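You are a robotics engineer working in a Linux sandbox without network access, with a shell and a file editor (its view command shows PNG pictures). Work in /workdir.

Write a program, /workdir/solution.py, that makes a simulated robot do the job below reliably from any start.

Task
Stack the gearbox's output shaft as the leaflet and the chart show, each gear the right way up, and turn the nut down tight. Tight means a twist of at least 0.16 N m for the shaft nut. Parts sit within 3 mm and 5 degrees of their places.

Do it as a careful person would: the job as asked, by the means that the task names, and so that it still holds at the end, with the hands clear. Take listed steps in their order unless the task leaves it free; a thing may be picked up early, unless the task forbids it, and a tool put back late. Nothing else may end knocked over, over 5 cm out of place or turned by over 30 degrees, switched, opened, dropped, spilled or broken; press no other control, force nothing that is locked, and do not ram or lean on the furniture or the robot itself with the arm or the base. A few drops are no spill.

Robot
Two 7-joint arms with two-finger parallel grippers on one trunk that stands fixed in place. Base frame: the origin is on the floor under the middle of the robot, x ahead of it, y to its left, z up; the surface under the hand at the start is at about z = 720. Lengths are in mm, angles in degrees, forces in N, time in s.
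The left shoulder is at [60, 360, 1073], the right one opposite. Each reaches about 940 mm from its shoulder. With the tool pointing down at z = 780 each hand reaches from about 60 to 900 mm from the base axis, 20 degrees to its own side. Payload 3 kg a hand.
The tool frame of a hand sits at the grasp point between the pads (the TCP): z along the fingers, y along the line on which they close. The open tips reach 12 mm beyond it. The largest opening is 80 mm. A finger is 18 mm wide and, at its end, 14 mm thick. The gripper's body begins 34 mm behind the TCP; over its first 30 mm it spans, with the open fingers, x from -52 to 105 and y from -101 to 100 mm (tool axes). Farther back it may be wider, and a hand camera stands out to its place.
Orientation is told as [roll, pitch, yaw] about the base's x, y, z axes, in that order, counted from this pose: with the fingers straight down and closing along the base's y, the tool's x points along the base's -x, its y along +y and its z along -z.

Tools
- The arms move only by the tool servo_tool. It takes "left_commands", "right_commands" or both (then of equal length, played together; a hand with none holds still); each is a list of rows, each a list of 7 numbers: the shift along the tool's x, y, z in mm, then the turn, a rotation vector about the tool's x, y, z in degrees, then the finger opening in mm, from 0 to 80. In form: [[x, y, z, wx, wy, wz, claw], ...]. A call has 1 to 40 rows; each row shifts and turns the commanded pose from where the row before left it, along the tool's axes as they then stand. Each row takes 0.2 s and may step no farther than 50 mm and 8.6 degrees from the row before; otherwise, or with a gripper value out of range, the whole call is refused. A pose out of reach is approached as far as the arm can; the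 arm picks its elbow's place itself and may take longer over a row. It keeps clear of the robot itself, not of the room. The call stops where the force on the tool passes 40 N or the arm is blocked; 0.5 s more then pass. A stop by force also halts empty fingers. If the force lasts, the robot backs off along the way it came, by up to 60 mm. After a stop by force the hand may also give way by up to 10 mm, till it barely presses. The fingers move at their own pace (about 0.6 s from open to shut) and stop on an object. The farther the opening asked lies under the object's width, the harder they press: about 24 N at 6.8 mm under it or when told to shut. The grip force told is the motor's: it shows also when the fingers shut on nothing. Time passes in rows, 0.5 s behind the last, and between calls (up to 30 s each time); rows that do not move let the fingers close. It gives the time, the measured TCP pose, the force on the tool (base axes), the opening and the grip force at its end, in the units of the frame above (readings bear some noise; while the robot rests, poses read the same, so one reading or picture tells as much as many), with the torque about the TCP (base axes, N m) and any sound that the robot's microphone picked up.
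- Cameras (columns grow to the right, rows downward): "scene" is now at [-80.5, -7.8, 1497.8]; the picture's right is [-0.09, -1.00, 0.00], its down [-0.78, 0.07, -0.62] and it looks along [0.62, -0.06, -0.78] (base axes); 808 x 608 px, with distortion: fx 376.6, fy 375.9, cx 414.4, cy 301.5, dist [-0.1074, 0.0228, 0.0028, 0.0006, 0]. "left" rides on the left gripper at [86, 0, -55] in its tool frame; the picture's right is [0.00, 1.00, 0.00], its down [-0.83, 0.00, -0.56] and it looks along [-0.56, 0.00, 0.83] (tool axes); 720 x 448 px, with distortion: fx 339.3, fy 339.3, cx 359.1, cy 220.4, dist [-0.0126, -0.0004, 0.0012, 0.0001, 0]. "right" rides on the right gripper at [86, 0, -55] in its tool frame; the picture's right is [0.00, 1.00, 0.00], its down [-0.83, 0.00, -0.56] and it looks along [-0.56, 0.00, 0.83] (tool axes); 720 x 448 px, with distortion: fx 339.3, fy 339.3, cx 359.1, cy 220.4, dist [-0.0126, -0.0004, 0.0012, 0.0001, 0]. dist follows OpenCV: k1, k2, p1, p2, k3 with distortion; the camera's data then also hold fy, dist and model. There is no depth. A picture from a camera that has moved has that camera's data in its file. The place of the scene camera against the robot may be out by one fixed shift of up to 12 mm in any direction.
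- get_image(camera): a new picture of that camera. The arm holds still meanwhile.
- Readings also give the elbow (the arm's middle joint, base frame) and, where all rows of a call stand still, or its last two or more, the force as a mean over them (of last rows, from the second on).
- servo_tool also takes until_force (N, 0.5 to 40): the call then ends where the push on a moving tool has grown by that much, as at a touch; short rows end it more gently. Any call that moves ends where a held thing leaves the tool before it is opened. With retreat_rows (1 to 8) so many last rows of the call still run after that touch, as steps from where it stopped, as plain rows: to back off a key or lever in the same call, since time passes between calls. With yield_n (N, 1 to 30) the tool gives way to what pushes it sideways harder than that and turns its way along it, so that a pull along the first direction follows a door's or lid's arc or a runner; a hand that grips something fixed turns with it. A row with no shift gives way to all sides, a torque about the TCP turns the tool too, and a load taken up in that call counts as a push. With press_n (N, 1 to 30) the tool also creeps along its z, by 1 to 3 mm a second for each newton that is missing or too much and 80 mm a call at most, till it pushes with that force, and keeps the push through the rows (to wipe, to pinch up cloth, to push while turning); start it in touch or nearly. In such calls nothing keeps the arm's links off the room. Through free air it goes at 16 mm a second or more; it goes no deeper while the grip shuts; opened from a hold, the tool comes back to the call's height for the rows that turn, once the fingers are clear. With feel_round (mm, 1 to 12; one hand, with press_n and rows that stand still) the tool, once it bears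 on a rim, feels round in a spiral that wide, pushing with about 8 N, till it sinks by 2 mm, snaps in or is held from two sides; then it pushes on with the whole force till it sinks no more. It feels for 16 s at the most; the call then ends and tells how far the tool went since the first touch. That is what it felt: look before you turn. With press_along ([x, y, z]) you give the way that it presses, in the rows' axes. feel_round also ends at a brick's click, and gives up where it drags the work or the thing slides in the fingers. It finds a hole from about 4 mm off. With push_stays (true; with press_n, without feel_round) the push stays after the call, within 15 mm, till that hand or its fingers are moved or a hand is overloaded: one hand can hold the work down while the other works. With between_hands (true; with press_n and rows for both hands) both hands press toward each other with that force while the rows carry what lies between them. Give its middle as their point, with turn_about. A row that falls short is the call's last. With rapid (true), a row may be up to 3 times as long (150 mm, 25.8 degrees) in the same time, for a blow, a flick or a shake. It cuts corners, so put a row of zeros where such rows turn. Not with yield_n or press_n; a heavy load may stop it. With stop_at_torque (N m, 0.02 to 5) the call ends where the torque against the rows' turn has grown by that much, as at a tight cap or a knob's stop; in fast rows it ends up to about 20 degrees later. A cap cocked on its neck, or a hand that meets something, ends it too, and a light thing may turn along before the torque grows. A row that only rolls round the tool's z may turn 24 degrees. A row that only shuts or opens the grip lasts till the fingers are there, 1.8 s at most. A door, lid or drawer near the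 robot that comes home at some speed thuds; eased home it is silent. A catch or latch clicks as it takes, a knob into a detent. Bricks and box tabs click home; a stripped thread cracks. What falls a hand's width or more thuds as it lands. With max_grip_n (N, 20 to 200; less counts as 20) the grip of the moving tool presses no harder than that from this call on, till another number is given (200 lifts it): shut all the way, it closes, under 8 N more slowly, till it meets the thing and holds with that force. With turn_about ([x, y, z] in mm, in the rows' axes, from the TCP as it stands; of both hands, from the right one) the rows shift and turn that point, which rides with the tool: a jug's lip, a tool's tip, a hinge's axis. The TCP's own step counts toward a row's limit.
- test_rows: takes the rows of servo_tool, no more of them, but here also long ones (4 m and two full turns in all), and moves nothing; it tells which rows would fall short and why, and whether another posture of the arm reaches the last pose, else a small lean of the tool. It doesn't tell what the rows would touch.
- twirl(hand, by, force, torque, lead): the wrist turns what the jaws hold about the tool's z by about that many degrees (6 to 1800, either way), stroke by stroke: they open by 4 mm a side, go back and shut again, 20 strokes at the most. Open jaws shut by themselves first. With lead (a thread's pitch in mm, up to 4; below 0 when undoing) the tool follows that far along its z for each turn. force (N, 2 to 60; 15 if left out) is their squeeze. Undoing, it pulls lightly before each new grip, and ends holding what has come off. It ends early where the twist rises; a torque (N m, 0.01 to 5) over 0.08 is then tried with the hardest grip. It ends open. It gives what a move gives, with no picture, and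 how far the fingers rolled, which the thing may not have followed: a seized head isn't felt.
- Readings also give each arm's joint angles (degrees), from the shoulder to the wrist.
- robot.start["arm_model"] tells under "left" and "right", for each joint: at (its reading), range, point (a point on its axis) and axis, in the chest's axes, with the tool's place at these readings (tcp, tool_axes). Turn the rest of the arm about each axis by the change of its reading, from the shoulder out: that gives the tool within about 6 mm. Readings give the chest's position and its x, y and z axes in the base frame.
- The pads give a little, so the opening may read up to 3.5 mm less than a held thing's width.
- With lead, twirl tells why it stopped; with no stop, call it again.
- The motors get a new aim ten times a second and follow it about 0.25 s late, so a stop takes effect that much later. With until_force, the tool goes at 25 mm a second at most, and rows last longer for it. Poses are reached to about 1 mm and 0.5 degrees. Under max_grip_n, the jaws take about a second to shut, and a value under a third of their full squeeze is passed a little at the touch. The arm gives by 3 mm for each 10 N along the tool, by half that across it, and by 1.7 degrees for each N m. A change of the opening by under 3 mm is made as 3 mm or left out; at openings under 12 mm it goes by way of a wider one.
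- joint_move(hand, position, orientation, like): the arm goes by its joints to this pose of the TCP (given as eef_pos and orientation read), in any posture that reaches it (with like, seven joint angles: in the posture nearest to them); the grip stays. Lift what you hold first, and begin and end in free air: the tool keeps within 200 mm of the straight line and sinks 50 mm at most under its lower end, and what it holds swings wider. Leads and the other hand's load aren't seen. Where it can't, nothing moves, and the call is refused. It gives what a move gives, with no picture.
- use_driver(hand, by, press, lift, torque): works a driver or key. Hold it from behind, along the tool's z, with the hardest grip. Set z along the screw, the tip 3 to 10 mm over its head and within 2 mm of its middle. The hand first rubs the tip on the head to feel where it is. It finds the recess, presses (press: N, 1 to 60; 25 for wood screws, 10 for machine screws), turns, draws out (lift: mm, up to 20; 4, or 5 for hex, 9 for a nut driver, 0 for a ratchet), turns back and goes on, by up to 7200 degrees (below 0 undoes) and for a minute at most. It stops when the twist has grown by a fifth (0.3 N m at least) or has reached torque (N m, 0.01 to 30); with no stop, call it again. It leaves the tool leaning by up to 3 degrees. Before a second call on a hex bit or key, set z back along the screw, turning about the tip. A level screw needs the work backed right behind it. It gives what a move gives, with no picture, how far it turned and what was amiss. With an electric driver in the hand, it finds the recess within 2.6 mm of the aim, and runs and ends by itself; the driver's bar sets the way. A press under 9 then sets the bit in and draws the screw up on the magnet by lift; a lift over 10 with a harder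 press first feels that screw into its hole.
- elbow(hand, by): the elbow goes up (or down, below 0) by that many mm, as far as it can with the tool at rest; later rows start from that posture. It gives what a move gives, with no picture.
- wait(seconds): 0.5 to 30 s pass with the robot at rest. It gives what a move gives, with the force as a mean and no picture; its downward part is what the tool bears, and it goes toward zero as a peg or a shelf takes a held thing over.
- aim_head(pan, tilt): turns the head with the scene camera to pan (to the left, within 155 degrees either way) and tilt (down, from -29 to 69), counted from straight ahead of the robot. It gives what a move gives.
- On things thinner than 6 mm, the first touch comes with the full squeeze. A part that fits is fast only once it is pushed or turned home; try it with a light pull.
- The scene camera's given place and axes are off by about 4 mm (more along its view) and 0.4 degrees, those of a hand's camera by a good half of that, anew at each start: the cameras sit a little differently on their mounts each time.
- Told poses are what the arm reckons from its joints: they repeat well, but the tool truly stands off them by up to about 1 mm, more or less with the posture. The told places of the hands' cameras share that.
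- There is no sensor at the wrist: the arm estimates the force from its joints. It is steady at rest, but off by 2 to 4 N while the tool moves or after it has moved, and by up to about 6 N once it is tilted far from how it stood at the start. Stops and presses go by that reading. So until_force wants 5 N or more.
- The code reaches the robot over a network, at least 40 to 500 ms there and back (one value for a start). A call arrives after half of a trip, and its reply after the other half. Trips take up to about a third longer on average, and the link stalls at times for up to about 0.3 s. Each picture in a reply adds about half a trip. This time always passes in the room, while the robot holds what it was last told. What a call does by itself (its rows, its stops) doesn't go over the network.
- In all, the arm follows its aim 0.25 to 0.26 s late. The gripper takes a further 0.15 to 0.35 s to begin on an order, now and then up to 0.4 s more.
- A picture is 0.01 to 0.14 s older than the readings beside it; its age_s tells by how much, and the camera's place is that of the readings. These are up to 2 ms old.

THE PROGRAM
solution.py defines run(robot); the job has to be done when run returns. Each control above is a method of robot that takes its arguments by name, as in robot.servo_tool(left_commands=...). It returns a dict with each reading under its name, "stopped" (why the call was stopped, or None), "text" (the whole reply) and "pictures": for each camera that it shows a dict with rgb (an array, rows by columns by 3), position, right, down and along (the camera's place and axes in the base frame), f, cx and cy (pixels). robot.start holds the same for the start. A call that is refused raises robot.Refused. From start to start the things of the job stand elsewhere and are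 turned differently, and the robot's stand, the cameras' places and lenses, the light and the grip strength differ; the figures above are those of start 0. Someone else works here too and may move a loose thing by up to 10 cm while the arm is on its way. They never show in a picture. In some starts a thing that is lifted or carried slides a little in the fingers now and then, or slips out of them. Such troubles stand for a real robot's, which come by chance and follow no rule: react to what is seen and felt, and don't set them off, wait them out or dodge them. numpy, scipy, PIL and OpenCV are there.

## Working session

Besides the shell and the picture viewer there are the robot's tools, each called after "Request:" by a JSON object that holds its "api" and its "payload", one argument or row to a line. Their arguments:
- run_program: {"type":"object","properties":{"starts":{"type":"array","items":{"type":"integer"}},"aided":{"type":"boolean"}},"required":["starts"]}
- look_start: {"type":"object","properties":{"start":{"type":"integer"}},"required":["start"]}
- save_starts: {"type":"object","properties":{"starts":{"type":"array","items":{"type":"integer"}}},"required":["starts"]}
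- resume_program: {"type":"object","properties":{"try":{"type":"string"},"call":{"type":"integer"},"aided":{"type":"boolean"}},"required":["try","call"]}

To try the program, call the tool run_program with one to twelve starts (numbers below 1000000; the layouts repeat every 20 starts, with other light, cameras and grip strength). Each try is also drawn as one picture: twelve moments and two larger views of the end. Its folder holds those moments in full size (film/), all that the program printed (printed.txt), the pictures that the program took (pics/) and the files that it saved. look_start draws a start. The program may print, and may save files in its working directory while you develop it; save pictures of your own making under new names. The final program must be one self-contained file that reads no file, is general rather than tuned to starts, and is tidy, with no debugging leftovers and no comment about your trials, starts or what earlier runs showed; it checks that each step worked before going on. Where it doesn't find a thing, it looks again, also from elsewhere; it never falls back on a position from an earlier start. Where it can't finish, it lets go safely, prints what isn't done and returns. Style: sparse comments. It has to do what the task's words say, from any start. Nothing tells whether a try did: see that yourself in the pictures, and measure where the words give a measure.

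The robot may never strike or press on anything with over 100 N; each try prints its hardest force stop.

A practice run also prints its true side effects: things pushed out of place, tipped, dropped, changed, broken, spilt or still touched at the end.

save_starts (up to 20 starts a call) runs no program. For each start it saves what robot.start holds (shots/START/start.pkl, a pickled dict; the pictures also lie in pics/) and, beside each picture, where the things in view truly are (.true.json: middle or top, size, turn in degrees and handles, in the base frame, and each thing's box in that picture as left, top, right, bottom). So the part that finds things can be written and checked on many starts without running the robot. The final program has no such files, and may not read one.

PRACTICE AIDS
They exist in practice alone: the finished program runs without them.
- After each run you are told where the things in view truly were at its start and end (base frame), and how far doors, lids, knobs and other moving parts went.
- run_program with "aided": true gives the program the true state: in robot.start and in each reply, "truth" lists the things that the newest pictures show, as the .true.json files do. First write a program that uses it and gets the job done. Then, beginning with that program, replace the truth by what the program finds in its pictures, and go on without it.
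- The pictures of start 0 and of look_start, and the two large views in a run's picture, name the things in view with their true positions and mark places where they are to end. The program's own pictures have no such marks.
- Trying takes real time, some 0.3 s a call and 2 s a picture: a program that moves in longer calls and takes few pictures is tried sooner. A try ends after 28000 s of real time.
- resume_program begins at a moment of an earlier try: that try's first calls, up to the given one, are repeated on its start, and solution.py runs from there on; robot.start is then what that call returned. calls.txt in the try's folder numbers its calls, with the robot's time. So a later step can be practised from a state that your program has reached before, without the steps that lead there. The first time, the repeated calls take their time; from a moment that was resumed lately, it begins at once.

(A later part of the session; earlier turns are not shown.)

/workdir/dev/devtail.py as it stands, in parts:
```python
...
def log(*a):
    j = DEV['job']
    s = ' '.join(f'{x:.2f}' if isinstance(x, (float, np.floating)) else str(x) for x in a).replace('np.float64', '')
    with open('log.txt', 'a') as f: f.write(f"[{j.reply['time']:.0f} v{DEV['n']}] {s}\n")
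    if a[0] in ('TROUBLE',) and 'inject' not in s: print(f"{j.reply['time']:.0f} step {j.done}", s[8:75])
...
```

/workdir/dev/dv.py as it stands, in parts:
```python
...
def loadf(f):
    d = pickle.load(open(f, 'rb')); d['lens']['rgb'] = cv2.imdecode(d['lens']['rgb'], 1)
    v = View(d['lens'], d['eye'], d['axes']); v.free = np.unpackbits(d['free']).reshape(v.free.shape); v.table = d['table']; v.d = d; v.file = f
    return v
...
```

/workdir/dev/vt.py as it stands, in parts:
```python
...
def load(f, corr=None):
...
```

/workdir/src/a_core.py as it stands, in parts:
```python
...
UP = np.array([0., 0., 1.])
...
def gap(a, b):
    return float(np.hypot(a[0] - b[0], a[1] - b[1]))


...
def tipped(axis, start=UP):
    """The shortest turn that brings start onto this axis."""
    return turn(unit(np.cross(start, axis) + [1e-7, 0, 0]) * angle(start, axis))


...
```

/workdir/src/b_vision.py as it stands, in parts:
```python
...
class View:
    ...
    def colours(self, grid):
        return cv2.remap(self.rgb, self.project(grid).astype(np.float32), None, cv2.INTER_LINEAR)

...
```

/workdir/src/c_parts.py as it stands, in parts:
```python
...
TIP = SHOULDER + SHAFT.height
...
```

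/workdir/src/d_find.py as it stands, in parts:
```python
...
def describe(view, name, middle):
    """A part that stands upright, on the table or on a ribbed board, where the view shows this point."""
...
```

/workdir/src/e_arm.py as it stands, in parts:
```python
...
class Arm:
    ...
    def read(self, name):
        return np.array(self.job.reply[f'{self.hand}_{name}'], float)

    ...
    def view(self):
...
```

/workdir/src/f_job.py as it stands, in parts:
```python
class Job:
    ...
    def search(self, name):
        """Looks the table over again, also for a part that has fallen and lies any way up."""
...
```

Request:
{"api": "run_program", "payload": {
  "starts": [62,67,70,75,76,77,78,79],
  "aided": true
}}

```text
start 62: the program ran to its end; ended at 1188 s after 665 calls; force stops 0; side effects: none; picture: runs/028_start62/film.png
truly, at the start (base frame, mm): large ball bearing middle [464.0, 348.0, 728.0], turned -120.0 degrees; thrust washer middle [716.0, -168.0, 735.0], turned -91.0 degrees; needle bearing middle [683.0, 112.0, 734.0], turned -43.0 degrees; first gear middle [564.0, -311.0, 734.0], turned 161.0 degrees; brass synchro ring middle [711.0, 254.0, 737.0], turned -83.0 degrees; synchro hub middle [456.0, -48.0, 728.0], turned -21.0 degrees; shift sleeve middle [689.0, -395.0, 730.0], turned 90.0 degrees; brass synchro ring middle [699.0, 348.0, 737.0], turned -83.0 degrees; needle bearing middle [486.0, 259.0, 734.0], turned 18.0 degrees; second gear middle [581.0, 242.0, 734.0], turned -1.0 degrees; thrust washer middle [687.0, 438.0, 735.0], turned -83.0 degrees; third gear middle [465.0, 106.0, 731.0], turned -153.0 degrees; spacer ring middle [464.0, -192.0, 726.0], turned -96.0 degrees; fourth gear middle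 [580.0, -113.0, 730.0], turned -135.0 degrees; small ball bearing middle [436.0, -285.0, 727.0], turned -63.0 degrees; nut washer middle [718.0, -83.0, 734.0], turned -91.0 degrees
truly, at the end (base frame, mm): large ball bearing middle [595.0, 50.0, 756.0], turned -108.0 degrees; first gear middle [594.0, 50.0, 782.0], turned 155.0 degrees; shift sleeve middle [595.0, 51.0, 804.0], turned -178.0 degrees; second gear middle [594.0, 50.0, 827.0], turned 0.0 degrees; third gear middle [595.0, 50.0, 856.0], turned -4.0 degrees; fourth gear middle [595.0, 50.0, 889.0], turned -136.0 degrees; small ball bearing middle [595.0, 50.0, 905.0], turned 10.0 degrees; nut washer middle [594.0, 50.0, 914.0], turned 178.0 degrees; shaft nut middle [595.0, 50.0, 922.0], turned -110.0 degrees
365 step 6 stopped in row 4 (right hand): the held thing left the tool; the co
541 step 8 stopped in row 1 (right hand): the held thing left the tool; the co
643 step 11 stopped in row 5 (left hand): the held thing left the tool; the com
724 step 12 stopped in row 4 (right hand): the held thing left the tool; the co
825 step 14 stopped (right hand): the held thing left the tool; the commanded p

start 67: the program ran to its end; ended at 917 s after 488 calls; force stops 0; side effects: none; picture: runs/028_start67/film.png
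truly, at the start (base frame, mm): large ball bearing middle [702.0, 523.0, 728.0], turned 168.0 degrees; thrust washer middle [759.0, -257.0, 735.0], turned -89.0 degrees; needle bearing middle [513.0, -167.0, 734.0], turned 63.0 degrees; first gear middle [622.0, -272.0, 734.0], turned -112.0 degrees; brass synchro ring middle [819.0, 189.0, 737.0], turned -78.0 degrees; synchro hub middle [678.0, 306.0, 728.0], turned 50.0 degrees; shift sleeve middle [558.0, -489.0, 730.0], turned 1.0 degrees; brass synchro ring middle [799.0, 282.0, 737.0], turned -78.0 degrees; needle bearing middle [604.0, 407.0, 734.0], turned -73.0 degrees; second gear middle [554.0, 297.0, 734.0], turned 37.0 degrees; thrust washer middle [780.0, 370.0, 735.0], turned -78.0 degrees; third gear middle [551.0, 146.0, 731.0], turned 162.0 degrees; spacer ring middle [665.0, -168.0, 726.0], turned 118.0 degrees; fourth gear middle [651.0, -90.0, 730.0], turned -21.0 degrees; small ball bearing middle [816.0, -407.0, 727.0], turned -44.0 degrees; nut washer middle [758.0, -172.0, 734.0], turned -89.0 degrees
truly, at the end (base frame, mm): large ball bearing middle [645.0, 50.0, 756.0], turned 168.0 degrees; first gear middle [645.0, 50.0, 782.0], turned -38.0 degrees; shift sleeve middle [645.0, 50.0, 804.0], turned -1.0 degrees; second gear middle [645.0, 50.0, 827.0], turned 35.0 degrees; thrust washer middle [645.0, 50.0, 844.0], turned -2.0 degrees; third gear middle [645.0, 50.0, 856.0], turned 161.0 degrees; spacer ring middle [645.0, 50.0, 873.0], turned 147.0 degrees; fourth gear middle [645.0, 50.0, 888.0], turned 23.0 degrees; small ball bearing middle [645.0, 50.0, 905.0], turned -46.0 degrees; nut washer middle [645.0, 51.0, 914.0], turned 178.0 degrees; shaft nut middle [645.0,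 50.0, 922.0], turned 4.0 degrees
190 step 3 the first gear has been moved

start 70: the program ran to its end; ended at 978 s after 517 calls; force stops 0; side effects: none; picture: runs/028_start70/film.png
truly, at the start (base frame, mm): large ball bearing middle [546.0, 436.0, 728.0], turned -24.0 degrees; thrust washer middle [785.0, -297.0, 735.0], turned -98.0 degrees; needle bearing middle [601.0, -348.0, 734.0], turned 65.0 degrees; first gear middle [642.0, -235.0, 734.0], turned 106.0 degrees; brass synchro ring middle [754.0, 144.0, 737.0], turned -92.0 degrees; synchro hub middle [544.0, -113.0, 728.0], turned -12.0 degrees; shift sleeve middle [518.0, -224.0, 730.0], turned -158.0 degrees; brass synchro ring middle [756.0, 239.0, 737.0], turned -92.0 degrees; needle bearing middle [500.0, -14.0, 734.0], turned 51.0 degrees; second gear middle [597.0, 282.0, 734.0], turned -76.0 degrees; thrust washer middle [759.0, 329.0, 735.0], turned -92.0 degrees; third gear middle [730.0, 42.0, 731.0], turned 55.0 degrees; spacer ring middle [747.0, -65.0, 726.0], turned 171.0 degrees; fourth gear middle [638.0, -121.0, 730.0], turned 134.0 degrees; small ball bearing middle [475.0, -392.0, 727.0], turned 84.0 degrees; nut washer middle [797.0, -213.0, 734.0], turned -98.0 degrees
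truly, at the end (base frame, mm): large ball bearing middle [645.0, 0.0, 756.0], turned -24.0 degrees; first gear middle [645.0, 0.0, 782.0], turned 109.0 degrees; brass synchro ring middle [644.0, 0.0, 793.0], turned 0.0 degrees; shift sleeve middle [644.0, 0.0, 804.0], turned -157.0 degrees; brass synchro ring middle [644.0, 0.0, 816.0], turned 179.0 degrees; second gear middle [644.0, 0.0, 827.0], turned -75.0 degrees; thrust washer middle [645.0, 0.0, 844.0], turned 178.0 degrees; third gear middle [645.0, 0.0, 856.0], turned 175.0 degrees; spacer ring middle [645.0, 0.0, 873.0], turned -9.0 degrees; fourth gear middle [645.0, 0.0, 889.0], turned 43.0 degrees; small ball bearing middle [645.0, 0.0, 906.0], turned 83.0 degrees; nut washer middle [646.0, 0.0, 914.0], turned -92.0 degrees; shaft nut middle [645.0, 0.0, 922.0], turned -161.0 degrees

start 75: the program ran to its end; ended at 933 s after 530 calls; force stops 0; side effects: none; picture: runs/028_start75/film.png
truly, at the start (base frame, mm): large ball bearing middle [493.0, 419.0, 728.0], turned 141.0 degrees; thrust washer middle [592.0, -314.0, 735.0], turned -96.0 degrees; needle bearing middle [309.0, -108.0, 734.0], turned -39.0 degrees; first gear middle [494.0, -345.0, 734.0], turned -88.0 degrees; brass synchro ring middle [644.0, 112.0, 737.0], turned -89.0 degrees; synchro hub middle [361.0, 25.0, 728.0], turned 130.0 degrees; shift sleeve middle [518.0, -450.0, 730.0], turned -9.0 degrees; brass synchro ring middle [642.0, 207.0, 737.0], turned -89.0 degrees; needle bearing middle [359.0, 239.0, 734.0], turned 10.0 degrees; second gear middle [440.0, 243.0, 734.0], turned 91.0 degrees; thrust washer middle [641.0, 297.0, 735.0], turned -89.0 degrees; third gear middle [475.0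, 103.0, 731.0], turned 60.0 degrees; spacer ring middle [392.0, -84.0, 726.0], turned -146.0 degrees; fourth gear middle [462.0, -238.0, 730.0], turned -142.0 degrees; small ball bearing middle [337.0, -475.0, 727.0], turned 45.0 degrees; nut washer middle [600.0, -229.0, 734.0], turned -96.0 degrees
truly, at the end (base frame, mm): large ball bearing middle [495.0, -50.0, 756.0], turned 140.0 degrees; first gear middle [496.0, -50.0, 782.0], turned -85.0 degrees; shift sleeve middle [495.0, -50.0, 804.0], turned -6.0 degrees; second gear middle [495.0, -50.0, 827.0], turned 107.0 degrees; thrust washer middle [495.0, -50.0, 844.0], turned -92.0 degrees; third gear middle [495.0, -50.0, 856.0], turned 164.0 degrees; spacer ring middle [495.0, -50.0, 873.0], turned -162.0 degrees; fourth gear middle [495.0, -50.0, 889.0], turned -143.0 degrees; small ball bearing middle [495.0, -50.0, 906.0], turned 44.0 degrees; nut washer middle [495.0, -50.0, 914.0], turned 174.0 degrees; shaft nut middle [495.0, -50.0, 922.0], turned 77.0 degrees; ribbed board middle [596.0, -274.0, 726.0], turned -96.0 degrees
373 step 9 stopped in row 3 (left hand): the held thing left the tool; the com
495 step 11 the third gear is not where it was

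start 76: the program ran to its end; ended at 1014 s after 567 calls; force stops 0; side effects: none; picture: runs/028_start76/film.png
truly, at the start (base frame, mm): large ball bearing middle [414.0, 175.0, 728.0], turned 163.0 degrees; thrust washer middle [628.0, -238.0, 735.0], turned -123.0 degrees; needle bearing middle [394.0, -66.0, 734.0], turned 69.0 degrees; first gear middle [447.0, -203.0, 734.0], turned 159.0 degrees; brass synchro ring middle [651.0, 221.0, 737.0], turned -90.0 degrees; synchro hub middle [669.0, 92.0, 728.0], turned 159.0 degrees; shift sleeve middle [655.0, -375.0, 730.0], turned -93.0 degrees; brass synchro ring middle [651.0, 316.0, 737.0], turned -90.0 degrees; needle bearing middle [487.0, 410.0, 734.0], turned -131.0 degrees; second gear middle [400.0, 483.0, 734.0], turned -18.0 degrees; thrust washer middle [651.0, 406.0, 735.0], turned -90.0 degrees; third gear middle [524.0, 271.0, 731.0], turned 37.0 degrees; spacer ring middle [483.0, -5.0, 726.0], turned 178.0 degrees; fourth gear middle [617.0, 1.0, 730.0], turned 59.0 degrees; small ball bearing middle [404.0, 32.0, 727.0], turned 23.0 degrees; nut washer middle [674.0, -166.0, 734.0], turned -123.0 degrees
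truly, at the end (base frame, mm): large ball bearing middle [545.0, 100.0, 756.0], turned 166.0 degrees; first gear middle [545.0, 100.0, 782.0], turned 148.0 degrees; shift sleeve middle [545.0, 100.0, 804.0], turned -93.0 degrees; second gear middle [545.0, 99.0, 827.0], turned -18.0 degrees; third gear middle [545.0, 100.0, 856.0], turned 36.0 degrees; fourth gear middle [545.0, 100.0, 888.0], turned -65.0 degrees; small ball bearing middle [545.0, 99.0, 905.0], turned 22.0 degrees; nut washer middle [546.0, 100.0, 914.0], turned 175.0 degrees; shaft nut middle [545.0, 100.0, 922.0], turned -180.0 degrees
638 step 13 the fourth gear is not in the fingers

start 77: the program ran to its end; ended at 1063 s after 559 calls; force stops 0; side effects: none; picture: runs/028_start77/film.png
truly, at the start (base frame, mm): large ball bearing middle [592.0, 463.0, 728.0], turned -48.0 degrees; thrust washer middle [706.0, -89.0, 735.0], turned -105.0 degrees; needle bearing middle [454.0, 140.0, 734.0], turned -86.0 degrees; first gear middle [577.0, -100.0, 734.0], turned -108.0 degrees; brass synchro ring middle [707.0, 341.0, 737.0], turned -91.0 degrees; synchro hub middle [679.0, 92.0, 728.0], turned -38.0 degrees; shift sleeve middle [633.0, -303.0, 730.0], turned -38.0 degrees; brass synchro ring middle [708.0, 436.0, 737.0], turned -91.0 degrees; needle bearing middle [485.0, 506.0, 734.0], turned 54.0 degrees; second gear middle [442.0, 409.0, 734.0], turned 67.0 degrees; thrust washer middle [709.0, 526.0, 735.0], turned -91.0 degrees; third gear middle [599.0, 335.0, 731.0], turned 6.0 degrees; spacer ring middle [518.0, 176.0, 726.0], turned 16.0 degrees; fourth gear middle [451.0, -56.0, 730.0], turned 154.0 degrees; small ball bearing middle [446.0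, -337.0, 727.0], turned -170.0 degrees; nut washer middle [728.0, -7.0, 734.0], turned -105.0 degrees
truly, at the end (base frame, mm): large ball bearing middle [595.0, 150.0, 756.0], turned -50.0 degrees; first gear middle [596.0, 150.0, 782.0], turned -108.0 degrees; shift sleeve middle [595.0, 150.0, 804.0], turned -39.0 degrees; second gear middle [595.0, 150.0, 827.0], turned 66.0 degrees; thrust washer middle [595.0, 150.0, 844.0], turned -92.0 degrees; third gear middle [595.0, 150.0, 856.0], turned 6.0 degrees; spacer ring middle [595.0, 150.0, 873.0], turned 15.0 degrees; fourth gear middle [595.0, 150.0, 889.0], turned 153.0 degrees; small ball bearing middle [595.0, 150.0, 906.0], turned -171.0 degrees; nut washer middle [595.0, 150.0, 914.0], turned -92.0 degrees; shaft nut middle [595.0, 150.0, 922.0], turned -104.0 degrees
200 step 2 stopped in row 3 (left hand): the held thing left the tool; the com
252 step 2 stopped in row 3 (left hand): the held thing left the tool; the com

start 78: the program ran to its end; ended at 996 s after 516 calls; force stops 0; side effects: none; picture: runs/028_start78/film.png
truly, at the start (base frame, mm): large ball bearing middle [562.0, 42.0, 728.0], turned 148.0 degrees; thrust washer middle [681.0, -328.0, 735.0], turned -113.0 degrees; needle bearing middle [479.0, -23.0, 734.0], turned -151.0 degrees; first gear middle [543.0, -279.0, 734.0], turned -77.0 degrees; brass synchro ring middle [662.0, 243.0, 737.0], turned -91.0 degrees; synchro hub middle [754.0, 94.0, 728.0], turned -61.0 degrees; shift sleeve middle [554.0, -459.0, 730.0], turned -11.0 degrees; brass synchro ring middle [663.0, 338.0, 737.0], turned -91.0 degrees; needle bearing middle [807.0, 361.0, 734.0], turned 142.0 degrees; second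 gear middle [553.0, 334.0, 734.0], turned -19.0 degrees; thrust washer middle [664.0, 428.0, 735.0], turned -91.0 degrees; third gear middle [645.0, 145.0, 731.0], turned -101.0 degrees; spacer ring middle [533.0, -125.0, 726.0], turned -45.0 degrees; fourth gear middle [560.0, -49.0, 730.0], turned 174.0 degrees; small ball bearing middle [651.0, -145.0, 727.0], turned 8.0 degrees; nut washer middle [714.0, -250.0, 734.0], turned -113.0 degrees
truly, at the end (base frame, mm): large ball bearing middle [645.0, 0.0, 756.0], turned 144.0 degrees; first gear middle [645.0, 0.0, 782.0], turned -86.0 degrees; brass synchro ring middle [646.0, 0.0, 793.0], turned 0.0 degrees; shift sleeve middle [645.0, 0.0, 804.0], turned 96.0 degrees; brass synchro ring middle [644.0, 0.0, 816.0], turned 179.0 degrees; second gear middle [645.0, 0.0, 827.0], turned -20.0 degrees; thrust washer middle [645.0, 0.0, 844.0], turned 176.0 degrees; third gear middle [645.0, 0.0, 856.0], turned -146.0 degrees; fourth gear middle [645.0, 0.0, 888.0], turned 128.0 degrees; small ball bearing middle [645.0, 0.0, 905.0], turned 52.0 degrees; nut washer middle [645.0, 0.0, 914.0], turned 177.0 degrees; shaft nut middle [645.0, 0.0, 922.0], turned 125.0 degrees
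358 step 6 stopped in row 4 (right hand): the held thing left the tool; the co

start 79: the program ran to its end; ended at 1266 s after 687 calls; force stops 0; side effects: none; picture: runs/028_start79/film.png
truly, at the start (base frame, mm): large ball bearing middle [679.0, -70.0, 728.0], turned -35.0 degrees; thrust washer middle [604.0, -313.0, 735.0], turned -100.0 degrees; needle bearing middle [431.0, 56.0, 734.0], turned 51.0 degrees; first gear middle [443.0, -253.0, 734.0], turned -82.0 degrees; brass synchro ring middle [596.0, 238.0, 737.0], turned -98.0 degrees; synchro hub middle [451.0, 441.0, 728.0], turned -64.0 degrees; shift sleeve middle [590.0, -433.0, 730.0], turned -137.0 degrees; brass synchro ring middle [610.0, 332.0, 737.0], turned -98.0 degrees; needle bearing middle [490.0, 362.0, 734.0], turned 173.0 degrees; second gear middle [421.0, 254.0, 734.0], turned -101.0 degrees; thrust washer middle [622.0, 421.0, 735.0], turned -98.0 degrees; third gear middle [635.0, 71.0, 731.0], turned 112.0 degrees; spacer ring middle [376.0, -409.0, 726.0], turned 118.0 degrees; fourth gear middle [576.0, -102.0, 730.0], turned -31.0 degrees; small ball bearing middle [435.0, -69.0, 727.0], turned 101.0 degrees; nut washer middle [619.0, -230.0, 734.0], turned -100.0 degrees
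truly, at the end (base frame, mm): large ball bearing middle [545.0, 0.0, 756.0], turned 15.0 degrees; first gear middle [545.0, 0.0, 782.0], turned -7.0 degrees; shift sleeve middle [545.0, 0.0, 804.0], turned -139.0 degrees; second gear middle [546.0, 0.0, 827.0], turned -102.0 degrees; third gear middle [545.0, 0.0, 856.0], turned -140.0 degrees; fourth gear middle [545.0, 0.0, 889.0], turned -144.0 degrees; small ball bearing middle [545.0, 0.0, 906.0], turned 70.0 degrees; nut washer middle [546.0, 0.0, 914.0], turned 171.0 degrees; shaft nut middle [545.0, 0.0, 922.0], turned -48.0 degrees; ribbed board middle [609.0, 330.0, 726.0], turned -98.0 degrees
79 step 0 stopped in row 5 (right hand): the held thing left the tool; the co
248 step 2 stopped in row 4 (left hand): the held thing left the tool; the com
331 step 3 the first gear has been moved
567 step 8 stopped in row 4 (left hand): the held thing left the tool; the com
791 step 13 stopped in row 3 (right hand): the held thing left the tool; the co
937 step 16 stopped in row 4 (right hand): the held thing left the tool; the co
```

```bash
cd /workdir; grep -h ' still ' runs/028_*/log.txt | sed -E 's/.*still //' | awk '{v=$NF; $NF=""; a[$0]=a[$0]" "v} END{for(k in a) print k, a[k]}' | sed 's/0\././g' | python3 -c "
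import sys,re
for l in sys.stdin:
    n=re.match(r'[a-z ]+',l).group(); v=sorted(map(float,l[len(n):].split())); print(n, v[:4], v[-1])"; for s in 62 67 70 75 76 77 78 79; do echo -n "$s: "; grep -h '] twist' runs/028_start$s/log.txt | awk '{printf "%s ", $5}'; grep -h 'SIDE' runs/028_start$s/log.txt | sed -E 's/.*SIDE (.*) (True|False).*/\1 \2/' | awk '{printf "%s%s ", substr($1,1,4), substr($NF,1,1)}'; echo; done; W=180 dev/lg 028 76 | awk -F'[][ ]' '$2>615 && $2<700'
```

```text
spacer    [0.36, 0.37, 0.38, 0.39] 0.55
thrust washer    [0.36, 0.36, 0.43, 0.44] 0.58
fourth gear    [0.3, 0.32, 0.32, 0.36] 0.45
third gear    [0.24, 0.26, 0.28, 0.28] 0.48
needle bearing    [0.47, 0.47, 0.49, 0.49] 0.63
nut    [0.43, 0.45, 0.45, 0.46] 0.5
nut washer    [0.33, 0.41, 0.42, 0.55] 0.59
sleeve    [0.42, 0.44, 0.44, 0.44] 0.51
large bearing    [0.46, 0.46, 0.49, 0.5] 0.54
first gear    [0.03, 0.06, 0.39, 0.41] 0.48
small bearing    [0.48, 0.49, 0.52, 0.52] 0.57
hub    [0.38, 0.39, 0.41, 0.42] 0.48
second gear    [0.26, 0.27, 0.32, 0.32] 0.41
brass ring    [0.42, 0.42, 0.43, 0.47] 0.57
62: 0.33 0.17 0.15 0.23 0.35 largF largT brasF brasF brasT needT needF 
67: 0.11 0.25 0.19 0.24 0.21 0.40 largF largT 
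70: 0.24 0.17 0.24 0.18 0.29 largF largT needT needT 
75: 0.17 0.16 0.26 0.22 0.26 largF largT secoF secoT 
76: 0.11 0.19 0.23 0.22 0.20 0.26 0.30 largF largT thruF thruT brasF brasF brasT sleeF sleeT 
77: 0.24 0.16 0.22 0.26 0.26 largF largT sleeF sleeT 
78: 0.16 0.23 0.18 0.24 0.31 largF largF largF largT 
79: 0.17 0.23 0.20 0.23 0.20 0.33 largF largT needT needT 
[621 v93] look [(fourth gear, (5.3)), (spacer, (1.5))] [1.66 1.5 0.]
[623 v94] still fourth gear 0.32
[626 v94] grip 39.3 29.3 [-0.1 0.3 -1.6] [-0.3 -0.48 25.3] [32. 48. 1. 97. -1. 35. -86.]
[634 v95] hold [-0.43 0.28 4.66] [0.4 -0.09] [0.36 0.22 0.35 0.17 0.16]
[638 v95] stop stopped in row 8 (right hand): the held thing left the tool; the commanded [-0.77 0.24 214.3] [0.5 -0.7 0.5]
[638 v95] lowered True [0.01 -0.01 156.24] [0.5 -0.7 0.5]
[638 v95] TROUBLE the fourth gear is not in the fingers
[664 v101] stock 3 4 [3.9 13. 9.7 4.2]
[672 v102] colour 0.00
[672 v102] scan [0.24 0.25] 52 [-1.46 -0.76 2.17] 2.76 0.24 1.69
[678 v103] colour 0.00
[678 v103] scan [0.24 0.25] 54 [-1.54 -0.27 1.91] 2.66 0.25 1.30
[678 v103] SEAT fourth gear True [(fourth gea, [0.0, 0.0], 131.0, 0), (spacer rin, [0.0, 0.0], 119.0, 0)]
[680 v103] plan small bearing [-144.48 -63.65] left -0.09 [0. 0. 0.] [44. 30. -0. 139. 0. 10. 44.]
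[688 v104] pose 323.43 [403.61 30.74 727.] [0. 0. 1.] False [(true, [404.0, 32.0, 727.0], 0)]
[688 v104] look [(small bearing, (11.5)), (nut washer, (2.4))] [3.11 -5.46 0.]
[692 v105] still small bearing 0.49
[696 v105] grip 49.6 29.9 [0.1 -0.5 0.2] [-0.67 -0.12 14.9] [43. 31. 0. 138. -0. 11. 44.]
```

View /workdir/runs/028_start79/film.png

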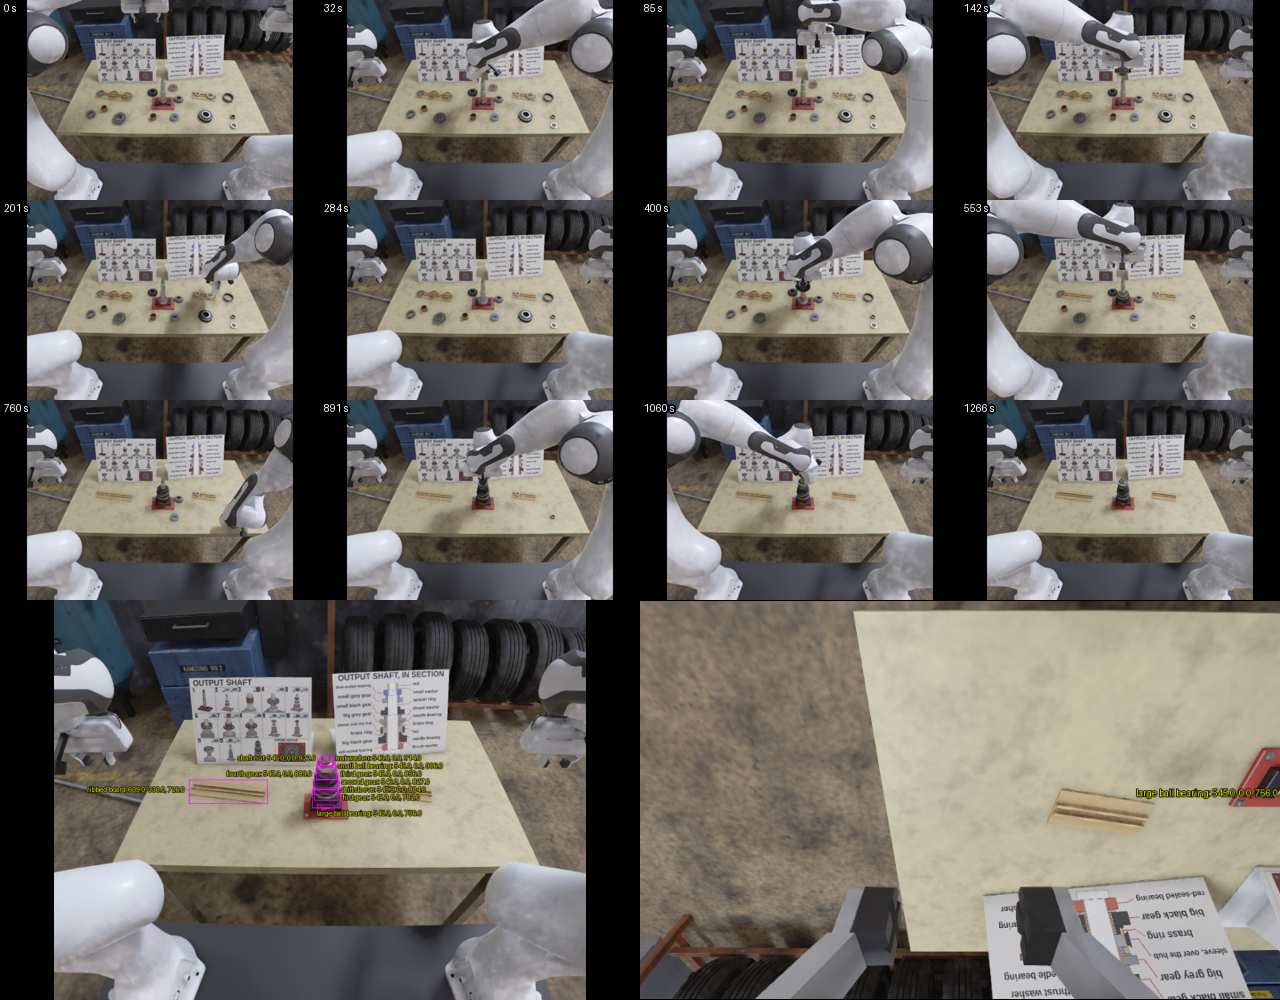

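```bash
cd /workdir && W=190 dev/lg 028 62 | awk -F'[][ ]' '$2>420 && $2<585' | grep -v colour
```

```text
[423 v66] hold [0.85 -0.84 -1.01] [0.06 -0.06] [0.45 0.27 0.28 0.2 0.18]
[429 v66] lowered False [0.07 -0.33 140.87] [-1.3 1. 1.1]
[429 v67] hold [0. 0. 0.] [0.06 -0.06] [0.48]
[432 v68] scan [0.4 0.4] 264 [-0.26 0.66 0.23] 0.13 0.75 1.01
[432 v68] SEAT sleeve True [(synchro hu, [0.0, 0.0], 49.0, 0), (shift slee, [0.0, 1.0], 46.0, 1)]
[436 v68] plan brass ring [104.84 298.28] left 1.57 [0. 0. -53.] [1. 46. 0. 103. -0. 31. -52.]
[444 v69] pose 322.87 [698.16 348.82 737.] [0. 0. 1.] False [(true, [699.0, 348.0, 737.0], 0)]
[444 v69] look [(brass ring, (11.9)), (needle bearing, (0.5))] [-1.33 0.9 0.]
[449 v70] still brass ring 0.50
[452 v70] grip 57.6 42.6 [1.4 2.4 -0.5] [0.3 0.24 7.6] [-0. 45. 1. 104. -2. 31. -51.]
[459 v71] hold [0.59 -0.32 -0.99] [0.07 0.07] [0.49 0.36 0.32 0.27 0.19]
[463 v71] lowered False [0.1 -0.38 148.25] [0.3 -1.5 0.]
[463 v72] hold [0. 0. 0.] [0.07 0.07] [0.48]
[479 v73] scan [0.29 0.29] 104 [-1.88 0.07 3.07] 3.48 0.24 2.66
[479 v73] SEAT brass ring True [(brass sync, [1.0, 1.0], 65.5, 0), (synchro hu, [0.0, 0.0], 49.0, 0)]
[482 v73] plan needle bearing [-59.97 301.35] left -0.88 [0. 0. 0.] [1. 29. -0. 139. -0. 12. 1.]
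[487 v74] pose 150.73 [534.49 350.87 734.5] [0. 0. 1.] False [(true, [535.0, 351.0, 734.0], 0)]
[487 v74] look [(needle bearing, (12.1)), (large bearing, (0.0))] [-0.24 -0.18 0.]
[490 v75] still needle bearing 0.49
[494 v75] grip 34.8 43.0 [-1.1 0.1 -2.4] [0.36 0.07 26.2] [2. 29. -1. 139. 1. 12. 1.]
[501 v76] hold [0.56 -0.26 -1.18] [0.2 0.24] [0.37 0.37 0.37 0.28 0.23]
[506 v76] lowered False [0.08 0.32 129.14] [0.5 0.2 -1.3]
[506 v77] hold [0. 0. 0.] [0.2 0.24] [0.42]
[510 v78] scan [0.28 0.24] 37 [-0.43 0.61 -1.11] -2.33 1.36 5.44
[510 v78] SEAT needle bearing False [(needle bea, [0.0, 0.0], 64.5, 0), (brass sync, [1.0, 1.0], 65.5, 0)]
[513 v78] side right 0.78 [0. 75. -50.] [8. 60. 18. 75. 52. 86. 48.]
[522 v79] scan [0.26 0.27] 47 [0.51 -0.65 -0.21] -0.32 0.20 2.14
[522 v79] SIDE needle bearing True [(needle bea, [0.0, 0.0], 64.5, 0), (brass sync, [1.0, 1.0], 65.5, 0)]
[529 v79] pushed [0.32 -0.35 -4.5] [-3.8 1.5 -2.] [(needle bea, [0.0, 0.0], 64.5, 0), (brass sync, [1.0, 1.0], 65.5, 0)]
[531 v80] scan [0.29 0.26] 36 [-2.59 0.7 -4.04] -5.61 1.49 3.98
[531 v80] SIDE needle bearing False [(needle bea, [0.0, 0.0], 64.5, 0), (brass sync, [1.0, 1.0], 65.5, 0)]
[540 v80] pushed [0.31 0.11 -9.] [0.9 1.6 -1.9] [(needle bea, [0.0, 0.0], 65.5, 0), (brass sync, [1.0, 1.0], 65.5, 0)]
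[541 v80] stop stopped in row 1 (right hand): the held thing left the tool; the commanded [11.29 -13.8 127.6] [-3.9 1.1 -3.2]
[541 v80] TROUBLE stopped in row 1 (right hand): the held thing left the tool; the commanded pose is now the measured one
[560 v81] scan [0.29 0.28] 49 [-0.52 0.17 -0.58] -0.68 0.19 1.82
[560 v81] SEAT needle bearing True [(needle bea, [0.0, 0.0], 64.5, 0), (brass sync, [1.0, 1.0], 65.5, 0)]
[562 v81] plan second gear [-14.59 191.21] left -0.60 [0. 0. 0.] [13. 32. 0. 128. -0. 20. 13.]
[567 v82] pose 94.11 [580.09 241.94 734.5] [0. 0. 1.] False [(true, [581.0, 242.0, 734.0], 0)]
[567 v82] look [(second gear, (6.4)), (first gear, (1.3))] [0.1 1.03 0.]
[573 v83] still second gear 0.27
[576 v83] grip 49.2 42.5 [0.3 1.3 -1.7] [0.04 -0.07 34.9] [12. 32. 0. 128. -0. 20. 13.]
[582 v84] hold [-0.72 -0.04 -0.09] [0.57 0.1] [0.35 0.35 0.34 0.17 0.15]
```

```bash
cd /workdir && python3 - <<'E'
import glob,re,collections
d=collections.defaultdict(list)
for f in glob.glob('runs/02[18]_*/log.txt'):
    L=open(f).read().splitlines()
    for a,b in zip(L,L[1:]):
        m=re.search(r'SEAT (.*) (True|False)',b)
        if m and 'scan' in a:
            v=[float(x) for x in re.findall(r'-?\d+\.?\d*',a[a.index('scan'):])]
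            d[m.group(1)].append((max(v[:2]),m.group(2),v[3:]))
        elif m: print(f,a[:100],b[:150])
for k,v in d.items():
    t=[x for x in v if x[1]=='True']
    print(k, sorted(x[0] for x in v)[:4], 'ray',(min(x[2][3] for x in t),max(x[2][3] for x in t)) if t else '', 'F', [(round(x[2][2]),round(x[2][5])) for x in v if x[1]=='False'][:9])
E
W=170 dev/lg 028 75 'SIDE seco|SEAT seco';W=170 dev/lg 028 76 'SIDE bras|SEAT bras|nudged'; W=170 dev/lg 028 78 'SIDE larg|pushed'
```

```text
runs/021_start74/log.txt [167 v29] absent Fit(foot=array([491.61,  49.87, 767.32]), axis=array([-0.05,  0.  ,  1.  ]), score= [167 v29] SEAT thrust washer False [('thrust was', [1.0, 1.0], 90.0, 21), ('large ball', [0.0, 1.0], 0.0, 0)]
large bearing [0.49, 0.51, 0.52, 0.53] ray  F [(88, 6), (90, 8), (85, 1), (91, 8), (88, 5), (92, 10), (86, 3), (88, 5), (93, 9)]
thrust washer [0.25, 0.27, 0.28, 0.3] ray (-1.68, 2.89) F [(4, 20), (8, 18), (75, 18), (75, 21), (75, 15), (76, 17), (74, 20), (75, 15)]
needle bearing [0.24, 0.24, 0.25, 0.25] ray (-3.11, 2.14) F [(-1, 6), (-1, 6), (0, 7), (-1, 5)]
first gear [0.38, 0.39, 0.4, 0.4] ray (0.94, 2.63) F []
brass ring [0.29, 0.29, 0.29, 0.29] ray (-1.4, 4.12) F [(8, 20), (7, 16)]
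hub [0.39, 0.4, 0.42, 0.43] ray (0.07, 1.69) F []
sleeve [0.34, 0.36, 0.38, 0.39] ray (-0.07, 0.99) F [(9, 7), (8, 7), (10, 8), (9, 7), (9, 8)]
second gear [0.27, 0.28, 0.28, 0.28] ray (-0.91, 2.26) F [(20, 8)]
third gear [0.21, 0.22, 0.22, 0.23] ray (0.36, 3.57) F []
spacer [0.4, 0.42, 0.42, 0.43] ray (0.32, 1.5) F []
fourth gear [0.24, 0.25, 0.27, 0.27] ray (-0.45, 2.66) F []
small bearing [0.5, 0.52, 0.52, 0.53] ray (0.1, 1.06) F []
nut washer [0.42, 0.43, 0.44, 0.47] ray (0.71, 2.44) F []
[432 v78] SEAT second gear False [(second gea, [1.0, 0.0], 84.5, 172), (needle bea, [-1.0, 0.0], 64.5, 0)]
[443 v79] SIDE second gear False [(second gea, [1.0, 0.0], 84.5, 172), (needle bea, [-1.0, 0.0], 64.5, 0)]
[456 v80] SIDE second gear True [(needle bea, [-1.0, 0.0], 64.5, 0), (second gea, [-1.0, 0.0], 64.5, 180)]
[272 v47] SEAT brass ring False [(brass sync, [3.0, -8.0], 45.5, 15), (needle bea, [0.0, 0.0], 19.5, 0)]
[283 v48] SIDE brass ring False [(brass sync, [3.0, -8.0], 45.5, 15), (needle bea, [0.0, 0.0], 19.5, 0)]
[293 v48] nudged 58.2 [-3.7 -0.2 1.5] [(brass sync, [1.0, -1.0], 47.5, 12), (needle bea, [0.0, 0.0], 19.5, 0)]
[296 v49] SIDE brass ring False [(brass sync, [0.0, -2.0], 45.5, 9), (needle bea, [0.0, 0.0], 19.5, 0)]
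[306 v49] nudged 58.2 [-2.5 -3.1 -3.7] [(brass sync, [0.0, 0.0], 47.5, 9), (needle bea, [0.0, 0.0], 19.5, 0)]
[309 v50] SIDE brass ring True [(brass sync, [-1.0, 1.0], 41.5, 0), (needle bea, [0.0, 0.0], 19.5, 0)]
[419 v63] nudged 70.1 [1.4 -0.9 -0.5] [(shift slee, [0.0, 0.0], 54.0, 5), (synchro hu, [0.0, 0.0], 49.0, 0)]
[464 v69] SEAT brass ring True [(brass sync, [1.0, 0.0], 65.5, 0), (synchro hu, [0.0, 0.0], 49.0, 0)]
[131 v26] SIDE large bearing False [(large ball, [2.0, 0.0], 90.0, 8)]
[142 v26] pushed [4.04 -0.75 87.4] [2.6 1.4 28.8] [(large ball, [2.0, 0.0], 88.0, 8)]
[145 v27] SIDE large bearing False [(large ball, [1.0, 0.0], 84.0, 5)]
[155 v27] pushed [1.52 -0.72 83.2] [-2.8 0.8 29.6] [(large ball, [1.0, 0.0], 84.0, 5)]
[158 v28] SIDE large bearing False [(large ball, [1.0, 0.0], 82.0, 4)]
[185 v28] pushed [1.78 -1.05 -0.3] [-1.9 0.6 27.9] [(large ball, [1.0, 0.0], 0.0, 0)]
[188 v29] SIDE large bearing True [(large ball, [1.0, 0.0], 0.0, 0)]
[691 v102] pushed [0.03 0.12 0.17] [-10.2 -6.6 30.9] [(small ball, [1.0, 0.0], 151.0, 0), (fourth gea, [1.0, 0.0], 131.0, 0)]
```

```bash
cd /workdir && W=170 dev/lg 028 75 | awk -F'[][ ]' '$2>358 && $2<434' | grep -v colour; grep -l ', 1[0-9][0-9])' runs/02[018]_*/log.txt; grep -h 'SEAT.*gear' runs/02[018]_*/log.txt | grep ', 1[0-9][0-9])' | cut -c1-120
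```

```text
[360 v65] scan [0.29 0.28] 48 [-0.19 0.17 -0.28] -0.41 0.31 1.36
[360 v65] SEAT needle bearing True [(needle bea, [-1.0, 0.0], 64.5, 0), (brass sync, [0.0, 0.0], 65.5, 0)]
[362 v65] plan second gear [-56.07 292.52] left -0.61 [0. 0. 0.] [17. 21. 0. 153. 0. 5. 17.]
[366 v66] look [(second gear, (10.5)), (first gear, (2.4))] [0.07 0.77 0.]
[368 v67] still second gear 0.34
[371 v67] grip 49.7 34.2 [0. -1.5 3.3] [0.52 0.54 34.8] [17. 22. 0. 153. -1. 5. 18.]
[373 v67] stop stopped in row 3 (left hand): the held thing left the tool; the commanded p [-56.03 293.01 180.9] [0.7 -1. -1.1]
[373 v67] TROUBLE stopped in row 3 (left hand): the held thing left the tool; the commanded pose is now the measured one
[395 v73] stock 8 8 [13.4 11.2 13.8 9. 11.3 15. 8.1 4.2]
[395 v73] plan second gear [40.68 206.33] left 0.48 [0. 0. -105.] [23. 31. 0. 131. -0. 18. -82.]
[407 v74] pose 265.57 [536.01 156.89 734.5] [0. 0. 1.] False [(true, [536.0, 157.0, 734.0], 180)]
[407 v74] look [(second gear, (14.5)), (first gear, (5.2))] [-0.14 0.65 0.]
[414 v75] still second gear 0.41
[418 v75] grip 49.3 34.2 [-0.6 1.2 1.7] [0.56 -0.02 35.2] [22. 31. 1. 131. -1. 18. -81.]
[425 v76] hold [0.32 -0.09 -0.52] [0.22 0.04] [0.42 0.26 0.39 0.2 0.14]
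[431 v76] lowered False [0.4 -0.13 120.41] [0. -1.4 -1.4]
[431 v77] hold [0.26 0.11 0.12] [-0.19 -0.04] [0.4]
[432 v78] scan [0.37 0.09] 140 [-1.35 0.18 20.] 14.30 13.84 8.08
[432 v78] SEAT second gear False [(second gea, [1.0, 0.0], 84.5, 172), (needle bea, [-1.0, 0.0], 64.5, 0)]
runs/020_start27/log.txt
runs/020_start30/log.txt
runs/020_start42/log.txt
runs/020_start55/log.txt
runs/028_start75/log.txt
[1089 v143] SEAT second gear True [('needle bea', [-0.0, 1.0], 64.5, 180), ('second gea', [-0.0, 1.0], 64.5, 0)]
[944 v122] SEAT second gear True [('needle bea', [-0.0, 0.0], 64.5, 0), ('second gea', [-1.0, 0.0], 64.5, 180)]
[1115 v143] SEAT third gear True [('third gear', [-0.0, 0.0], 97.5, 0), ('thrust was', [-0.0, 0.0], 94.0, 180)]
[1134 v131] SEAT second gear True [('needle bea', [0.0, 1.0], 64.5, 180), ('second gea', [1.0, 1.0], 64.5, 0)]
[432 v78] SEAT second gear False [('second gea', [1.0, 0.0], 84.5, 172), ('needle bea', [-1.0, 0.0], 64.5, 0)]
```

```bash
cd /workdir && cat dev/dv.py | head -40; cat dev/sv.py; python3 - <<'E'
import pickle,glob
for f in sorted(glob.glob('runs/0[12]*/v*_look.pkl')+glob.glob('runs/0[12]*/v*_pick.pkl')+glob.glob('runs/0[12]*/v*_approach.pkl')):
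    v=pickle.load(open(f,'rb'))
    for t in v.get('seen') or []:
        if t['name']=='second gear' and t['tilt']>10 and ((t['centre'][0]-v['pose'][0][0])**2+(t['centre'][1]-v['pose'][0][1])**2)<40**2: print(f,t['centre'],t['tilt'])
E
```

```text
import pickle, glob, sys, time, os
for f in sorted(glob.glob('/workdir/src/*.py')): exec(open(f).read())
np.set_printoptions(suppress=True, linewidth=200, precision=2)
exec('def draw' + open('/workdir/dev/vt.py').read().split('def draw')[1].split('NAMES')[0])
TN = {'large ball bearing': 'large bearing', 'brass synchro ring': 'brass ring', 'synchro hub': 'hub', 'shift sleeve': 'sleeve', 'spacer ring': 'spacer', 'small ball bearing': 'small bearing', 'shaft nut': 'nut'}
def log(*a): pass
def loadf(f):
    d = pickle.load(open(f, 'rb')); d['lens']['rgb'] = cv2.imdecode(d['lens']['rgb'], 1)
    v = View(d['lens'], d['eye'], d['axes']); v.free = np.unpackbits(d['free']).reshape(v.free.shape); v.table = d['table']; v.d = d; v.file = f
    return v
def lv(run, st, n): return loadf(glob.glob(f'/workdir/runs/{run:03d}_start{st}/v{n:03d}_*.pkl')[0])
def fake(v):
    j = Job.__new__(Job); j.done = v.d['done']; j.centre = v.d['centre']; return j
#!/usr/bin/env python3
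# sv.py cols scale run:start:n[@x,y,z,half] ...
exec(open('/workdir/dev/dv.py').read())
cols, sc = int(sys.argv[1]), float(sys.argv[2]); ims=[]
for a in sys.argv[3:]:
    a, _, c = a.partition('@'); v = lv(*map(int, a.split(':')))
    im = v.rgb[:, :, ::-1].astype(np.uint8)
    if c:
        *p, h = map(float, c.split(',')); u = v.project(np.array(p))
        im = cv2.resize(cv2.getRectSubPix(im, (int(2*h), int(2*h)), tuple(u)), (int(300*sc),)*2, interpolation=cv2.INTER_CUBIC)
    else: im = cv2.resize(im, None, fx=sc, fy=sc, interpolation=cv2.INTER_AREA)
    im = im[::-1, ::-1].copy(); cv2.putText(im, a, (3, 14), 0, 0.5, (0, 255, 255), 1); ims.append(im)
sheet(ims, cols)
runs/019_start34/v124_00_approach.pkl [530.0, 257.0, 734.0] 180
runs/028_start75/v074_09_look.pkl [536.0, 157.0, 734.0] 180
runs/028_start75/v075_09_pick.pkl [536.0, 157.0, 734.0] 180
```

```bash
cd /workdir && for s in 27 30 42 55; do W=150 dev/lg 020 $s 'DROP second|ODD.*second|SEAT second' | sed "s/^/$s /"; done; OMP_NUM_THREADS=1 python3 dev/sv.py 4 1 28:75:74@536,157,740,100 28:75:75@536,157,740,130 19:34:124@530,257,740,100 28:75:76@495,-50,965,150 28:75:66@440,243,740,100 28:75:67@440,243,740,130 28:62:82@581,242,740,100 28:62:84@595,50,965,150
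```

```text
30 [1089 v143] SEAT second gear True [(needle bea, [-0.0, 1.0], 64.5, 180), (second gea, [-0.0, 1.0], 64.5, 0)]
42 [884 v112] DROP second gear 201 3 0
42 [944 v122] SEAT second gear True [(needle bea, [-0.0, 0.0], 64.5, 0), (second gea, [-1.0, 0.0], 64.5, 180)]
55 [1134 v131] SEAT second gear True [(needle bea, [0.0, 1.0], 64.5, 180), (second gea, [1.0, 1.0], 64.5, 0)]
```

View /workdir/v/a.png

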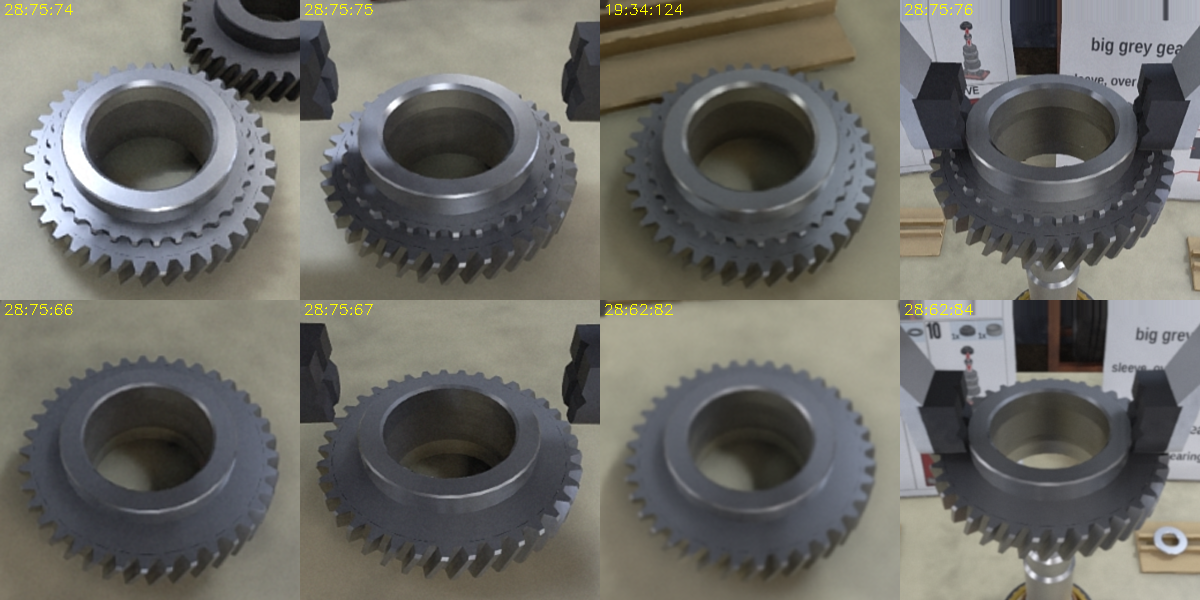

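```bash
cd /workdir && cat > dev/dog.py <<'E'
exec(open('/workdir/dev/dv.py').read())
def spectrum(view, foot, axis):
    R = tipped(axis); eye = R.T @ (view.eye - foot)
    a = np.arctan2(eye[1], eye[0]) + np.radians(np.arange(-60, 60))
    out = []
    for r in (27.5, 28.5, 29.5, 30.5):
        ring = foot + np.c_[r * np.cos(a), r * np.sin(a), 20 + 0 * a] @ R.T
        g = np.log(view.colours(ring[None])[0].sum(1) + 10)
        g = g - gaussian_filter1d(g, 8)
        out.append([abs(g @ np.exp(1j * k * a)) / 60 for k in range(20, 45)])
    return np.array(out)
rows = []
for f in sorted(glob.glob('/workdir/runs/02[018]*/v*_09_look.pkl') + glob.glob('/workdir/runs/02[018]*/v*_09_measure_hold.pkl')) + ['/workdir/runs/019_start34/v124_00_approach.pkl']:
    v = loadf(f); p, R = v.d['pose']
    if v.d['hold']:
        foot, axis = p + R @ v.d['hold'][1], R @ v.d['hold'][2]
        if foot[2] < TIP: continue
    else:
        t = [t for t in v.d['seen'] if t['name'] == 'second gear']
        if not t or gap(t[0]['centre'], p) > 30: continue
        foot, axis = describe(v, 'second gear', np.array(t[0]['centre'])).foot, UP
    s = spectrum(v, foot, axis)
    rows.append((s[:, 10].max(), f[14:37], 20 + s.max(0).argmax(), s.max(1).round(3), s[:, 10].round(3)))
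np.set_printoptions(precision=3)
for r in sorted(rows, key=lambda r: -r[3].max())[:10]: print(*r[1:])
print(len(rows))
E
OMP_NUM_THREADS=1 python3 dev/dog.py; grep -H 'SEAT.*brass sync[^)]*180)' runs/02*/log.txt | cut -c1-130 | head -5
```

```text
028_start75/v074_09_loo 32 [0.04  0.059 0.501 0.255] [0.033 0.049 0.264 0.255]
028_start75/v076_09_mea 32 [0.024 0.043 0.118 0.267] [0.02  0.036 0.115 0.108]
019_start34/v124_00_app 32 [0.023 0.026 0.25  0.226] [0.013 0.025 0.11  0.161]
020_start42/v120_09_mea 33 [0.026 0.069 0.119 0.191] [0.015 0.047 0.119 0.046]
020_start30/v141_09_mea 31 [0.014 0.016 0.015 0.026] [0.001 0.004 0.012 0.014]
028_start77/v090_09_mea 22 [0.018 0.018 0.014 0.009] [0.008 0.005 0.013 0.007]
021_start64/v063_09_mea 22 [0.011 0.017 0.013 0.009] [0.004 0.005 0.008 0.004]
020_start30/v140_09_loo 34 [0.012 0.014 0.016 0.016] [0.011 0.002 0.01  0.014]
020_start42/v112_09_loo 21 [0.007 0.008 0.015 0.009] [0.004 0.004 0.003 0.004]
021_start61/v061_09_loo 24 [0.01  0.014 0.01  0.011] [0.007 0.005 0.003 0.007]
52
runs/020_start27/log.txt:[570 v64] SEAT brass ring True [('brass sync', [0.0, 1.0], 41.5, 180), ('needle bea', [0.0, 1.0], 20.5, 0
runs/020_start27/log.txt:[800 v89] SEAT hub True [('synchro hu', [0.0, 1.0], 49.0, 0), ('brass sync', [0.0, 1.0], 41.5, 180)]
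runs/020_start30/log.txt:[701 v96] SEAT brass ring True [('brass sync', [-1.0, 1.0], 41.5, 180), ('needle bea', [-0.0, 1.0], 19.5,
runs/020_start30/log.txt:[730 v100] SEAT hub True [('synchro hu', [-0.0, 1.0], 49.0, 0), ('brass sync', [-1.0, 1.0], 41.5, 180)]
runs/020_start30/log.txt:[932 v125] SEAT brass ring True [('brass sync', [1.0, 1.0], 65.5, 180), ('synchro hu', [-0.0, 1.0], 49.0,
```

```bash
cd /workdir && ls runs/020_start27/v06[0-4]* runs/020_start30/v09[2-6]* runs/028_start70/v*_04_meas* runs/028_start70/v*_07_meas* | cut -c6- | tr '\n' ' '; grep -H 'SEAT' runs/02*/log.txt | grep -E "SEAT (hub|sleeve|large|small|spacer|nut w)" | grep -E "(synchro hu|shift slee|large ball|small ball|spacer)[^)]*1[78][0-9]\)" | cut -c6-75
```

```text
020_start27/v060_04_pick.pkl 020_start27/v061_04_look.pkl 020_start27/v062_04_measure_hold.pkl 020_start27/v063_04_measure_hold.pkl 020_start27/v064_04_add.pkl 020_start30/v092_04_look.pkl 020_start30/v093_04_pick.pkl 020_start30/v094_04_measure_hold.pkl 020_start30/v095_04_measure_hold.pkl 020_start30/v096_04_add.pkl 028_start70/v045_04_measure_hold.pkl 028_start70/v046_04_measure_hold.pkl 028_start70/v060_07_measure_hold.pkl 028_start70/v061_07_measure_hold.pkl 020_start42/log.txt:[630 v86] SEAT sleeve True [('synchro hu', [-0.0, 
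```

```bash
cd /workdir && OMP_NUM_THREADS=1 python3 dev/sv.py 3 1.2 20:27:62@645,50,950,150 20:30:94@645,0,950,150 20:42:84@595,50,955,170 28:70:45@645,0,950,150 28:70:60@645,0,950,150 28:62:66@595,50,955,170
```

```text
(no output)
```

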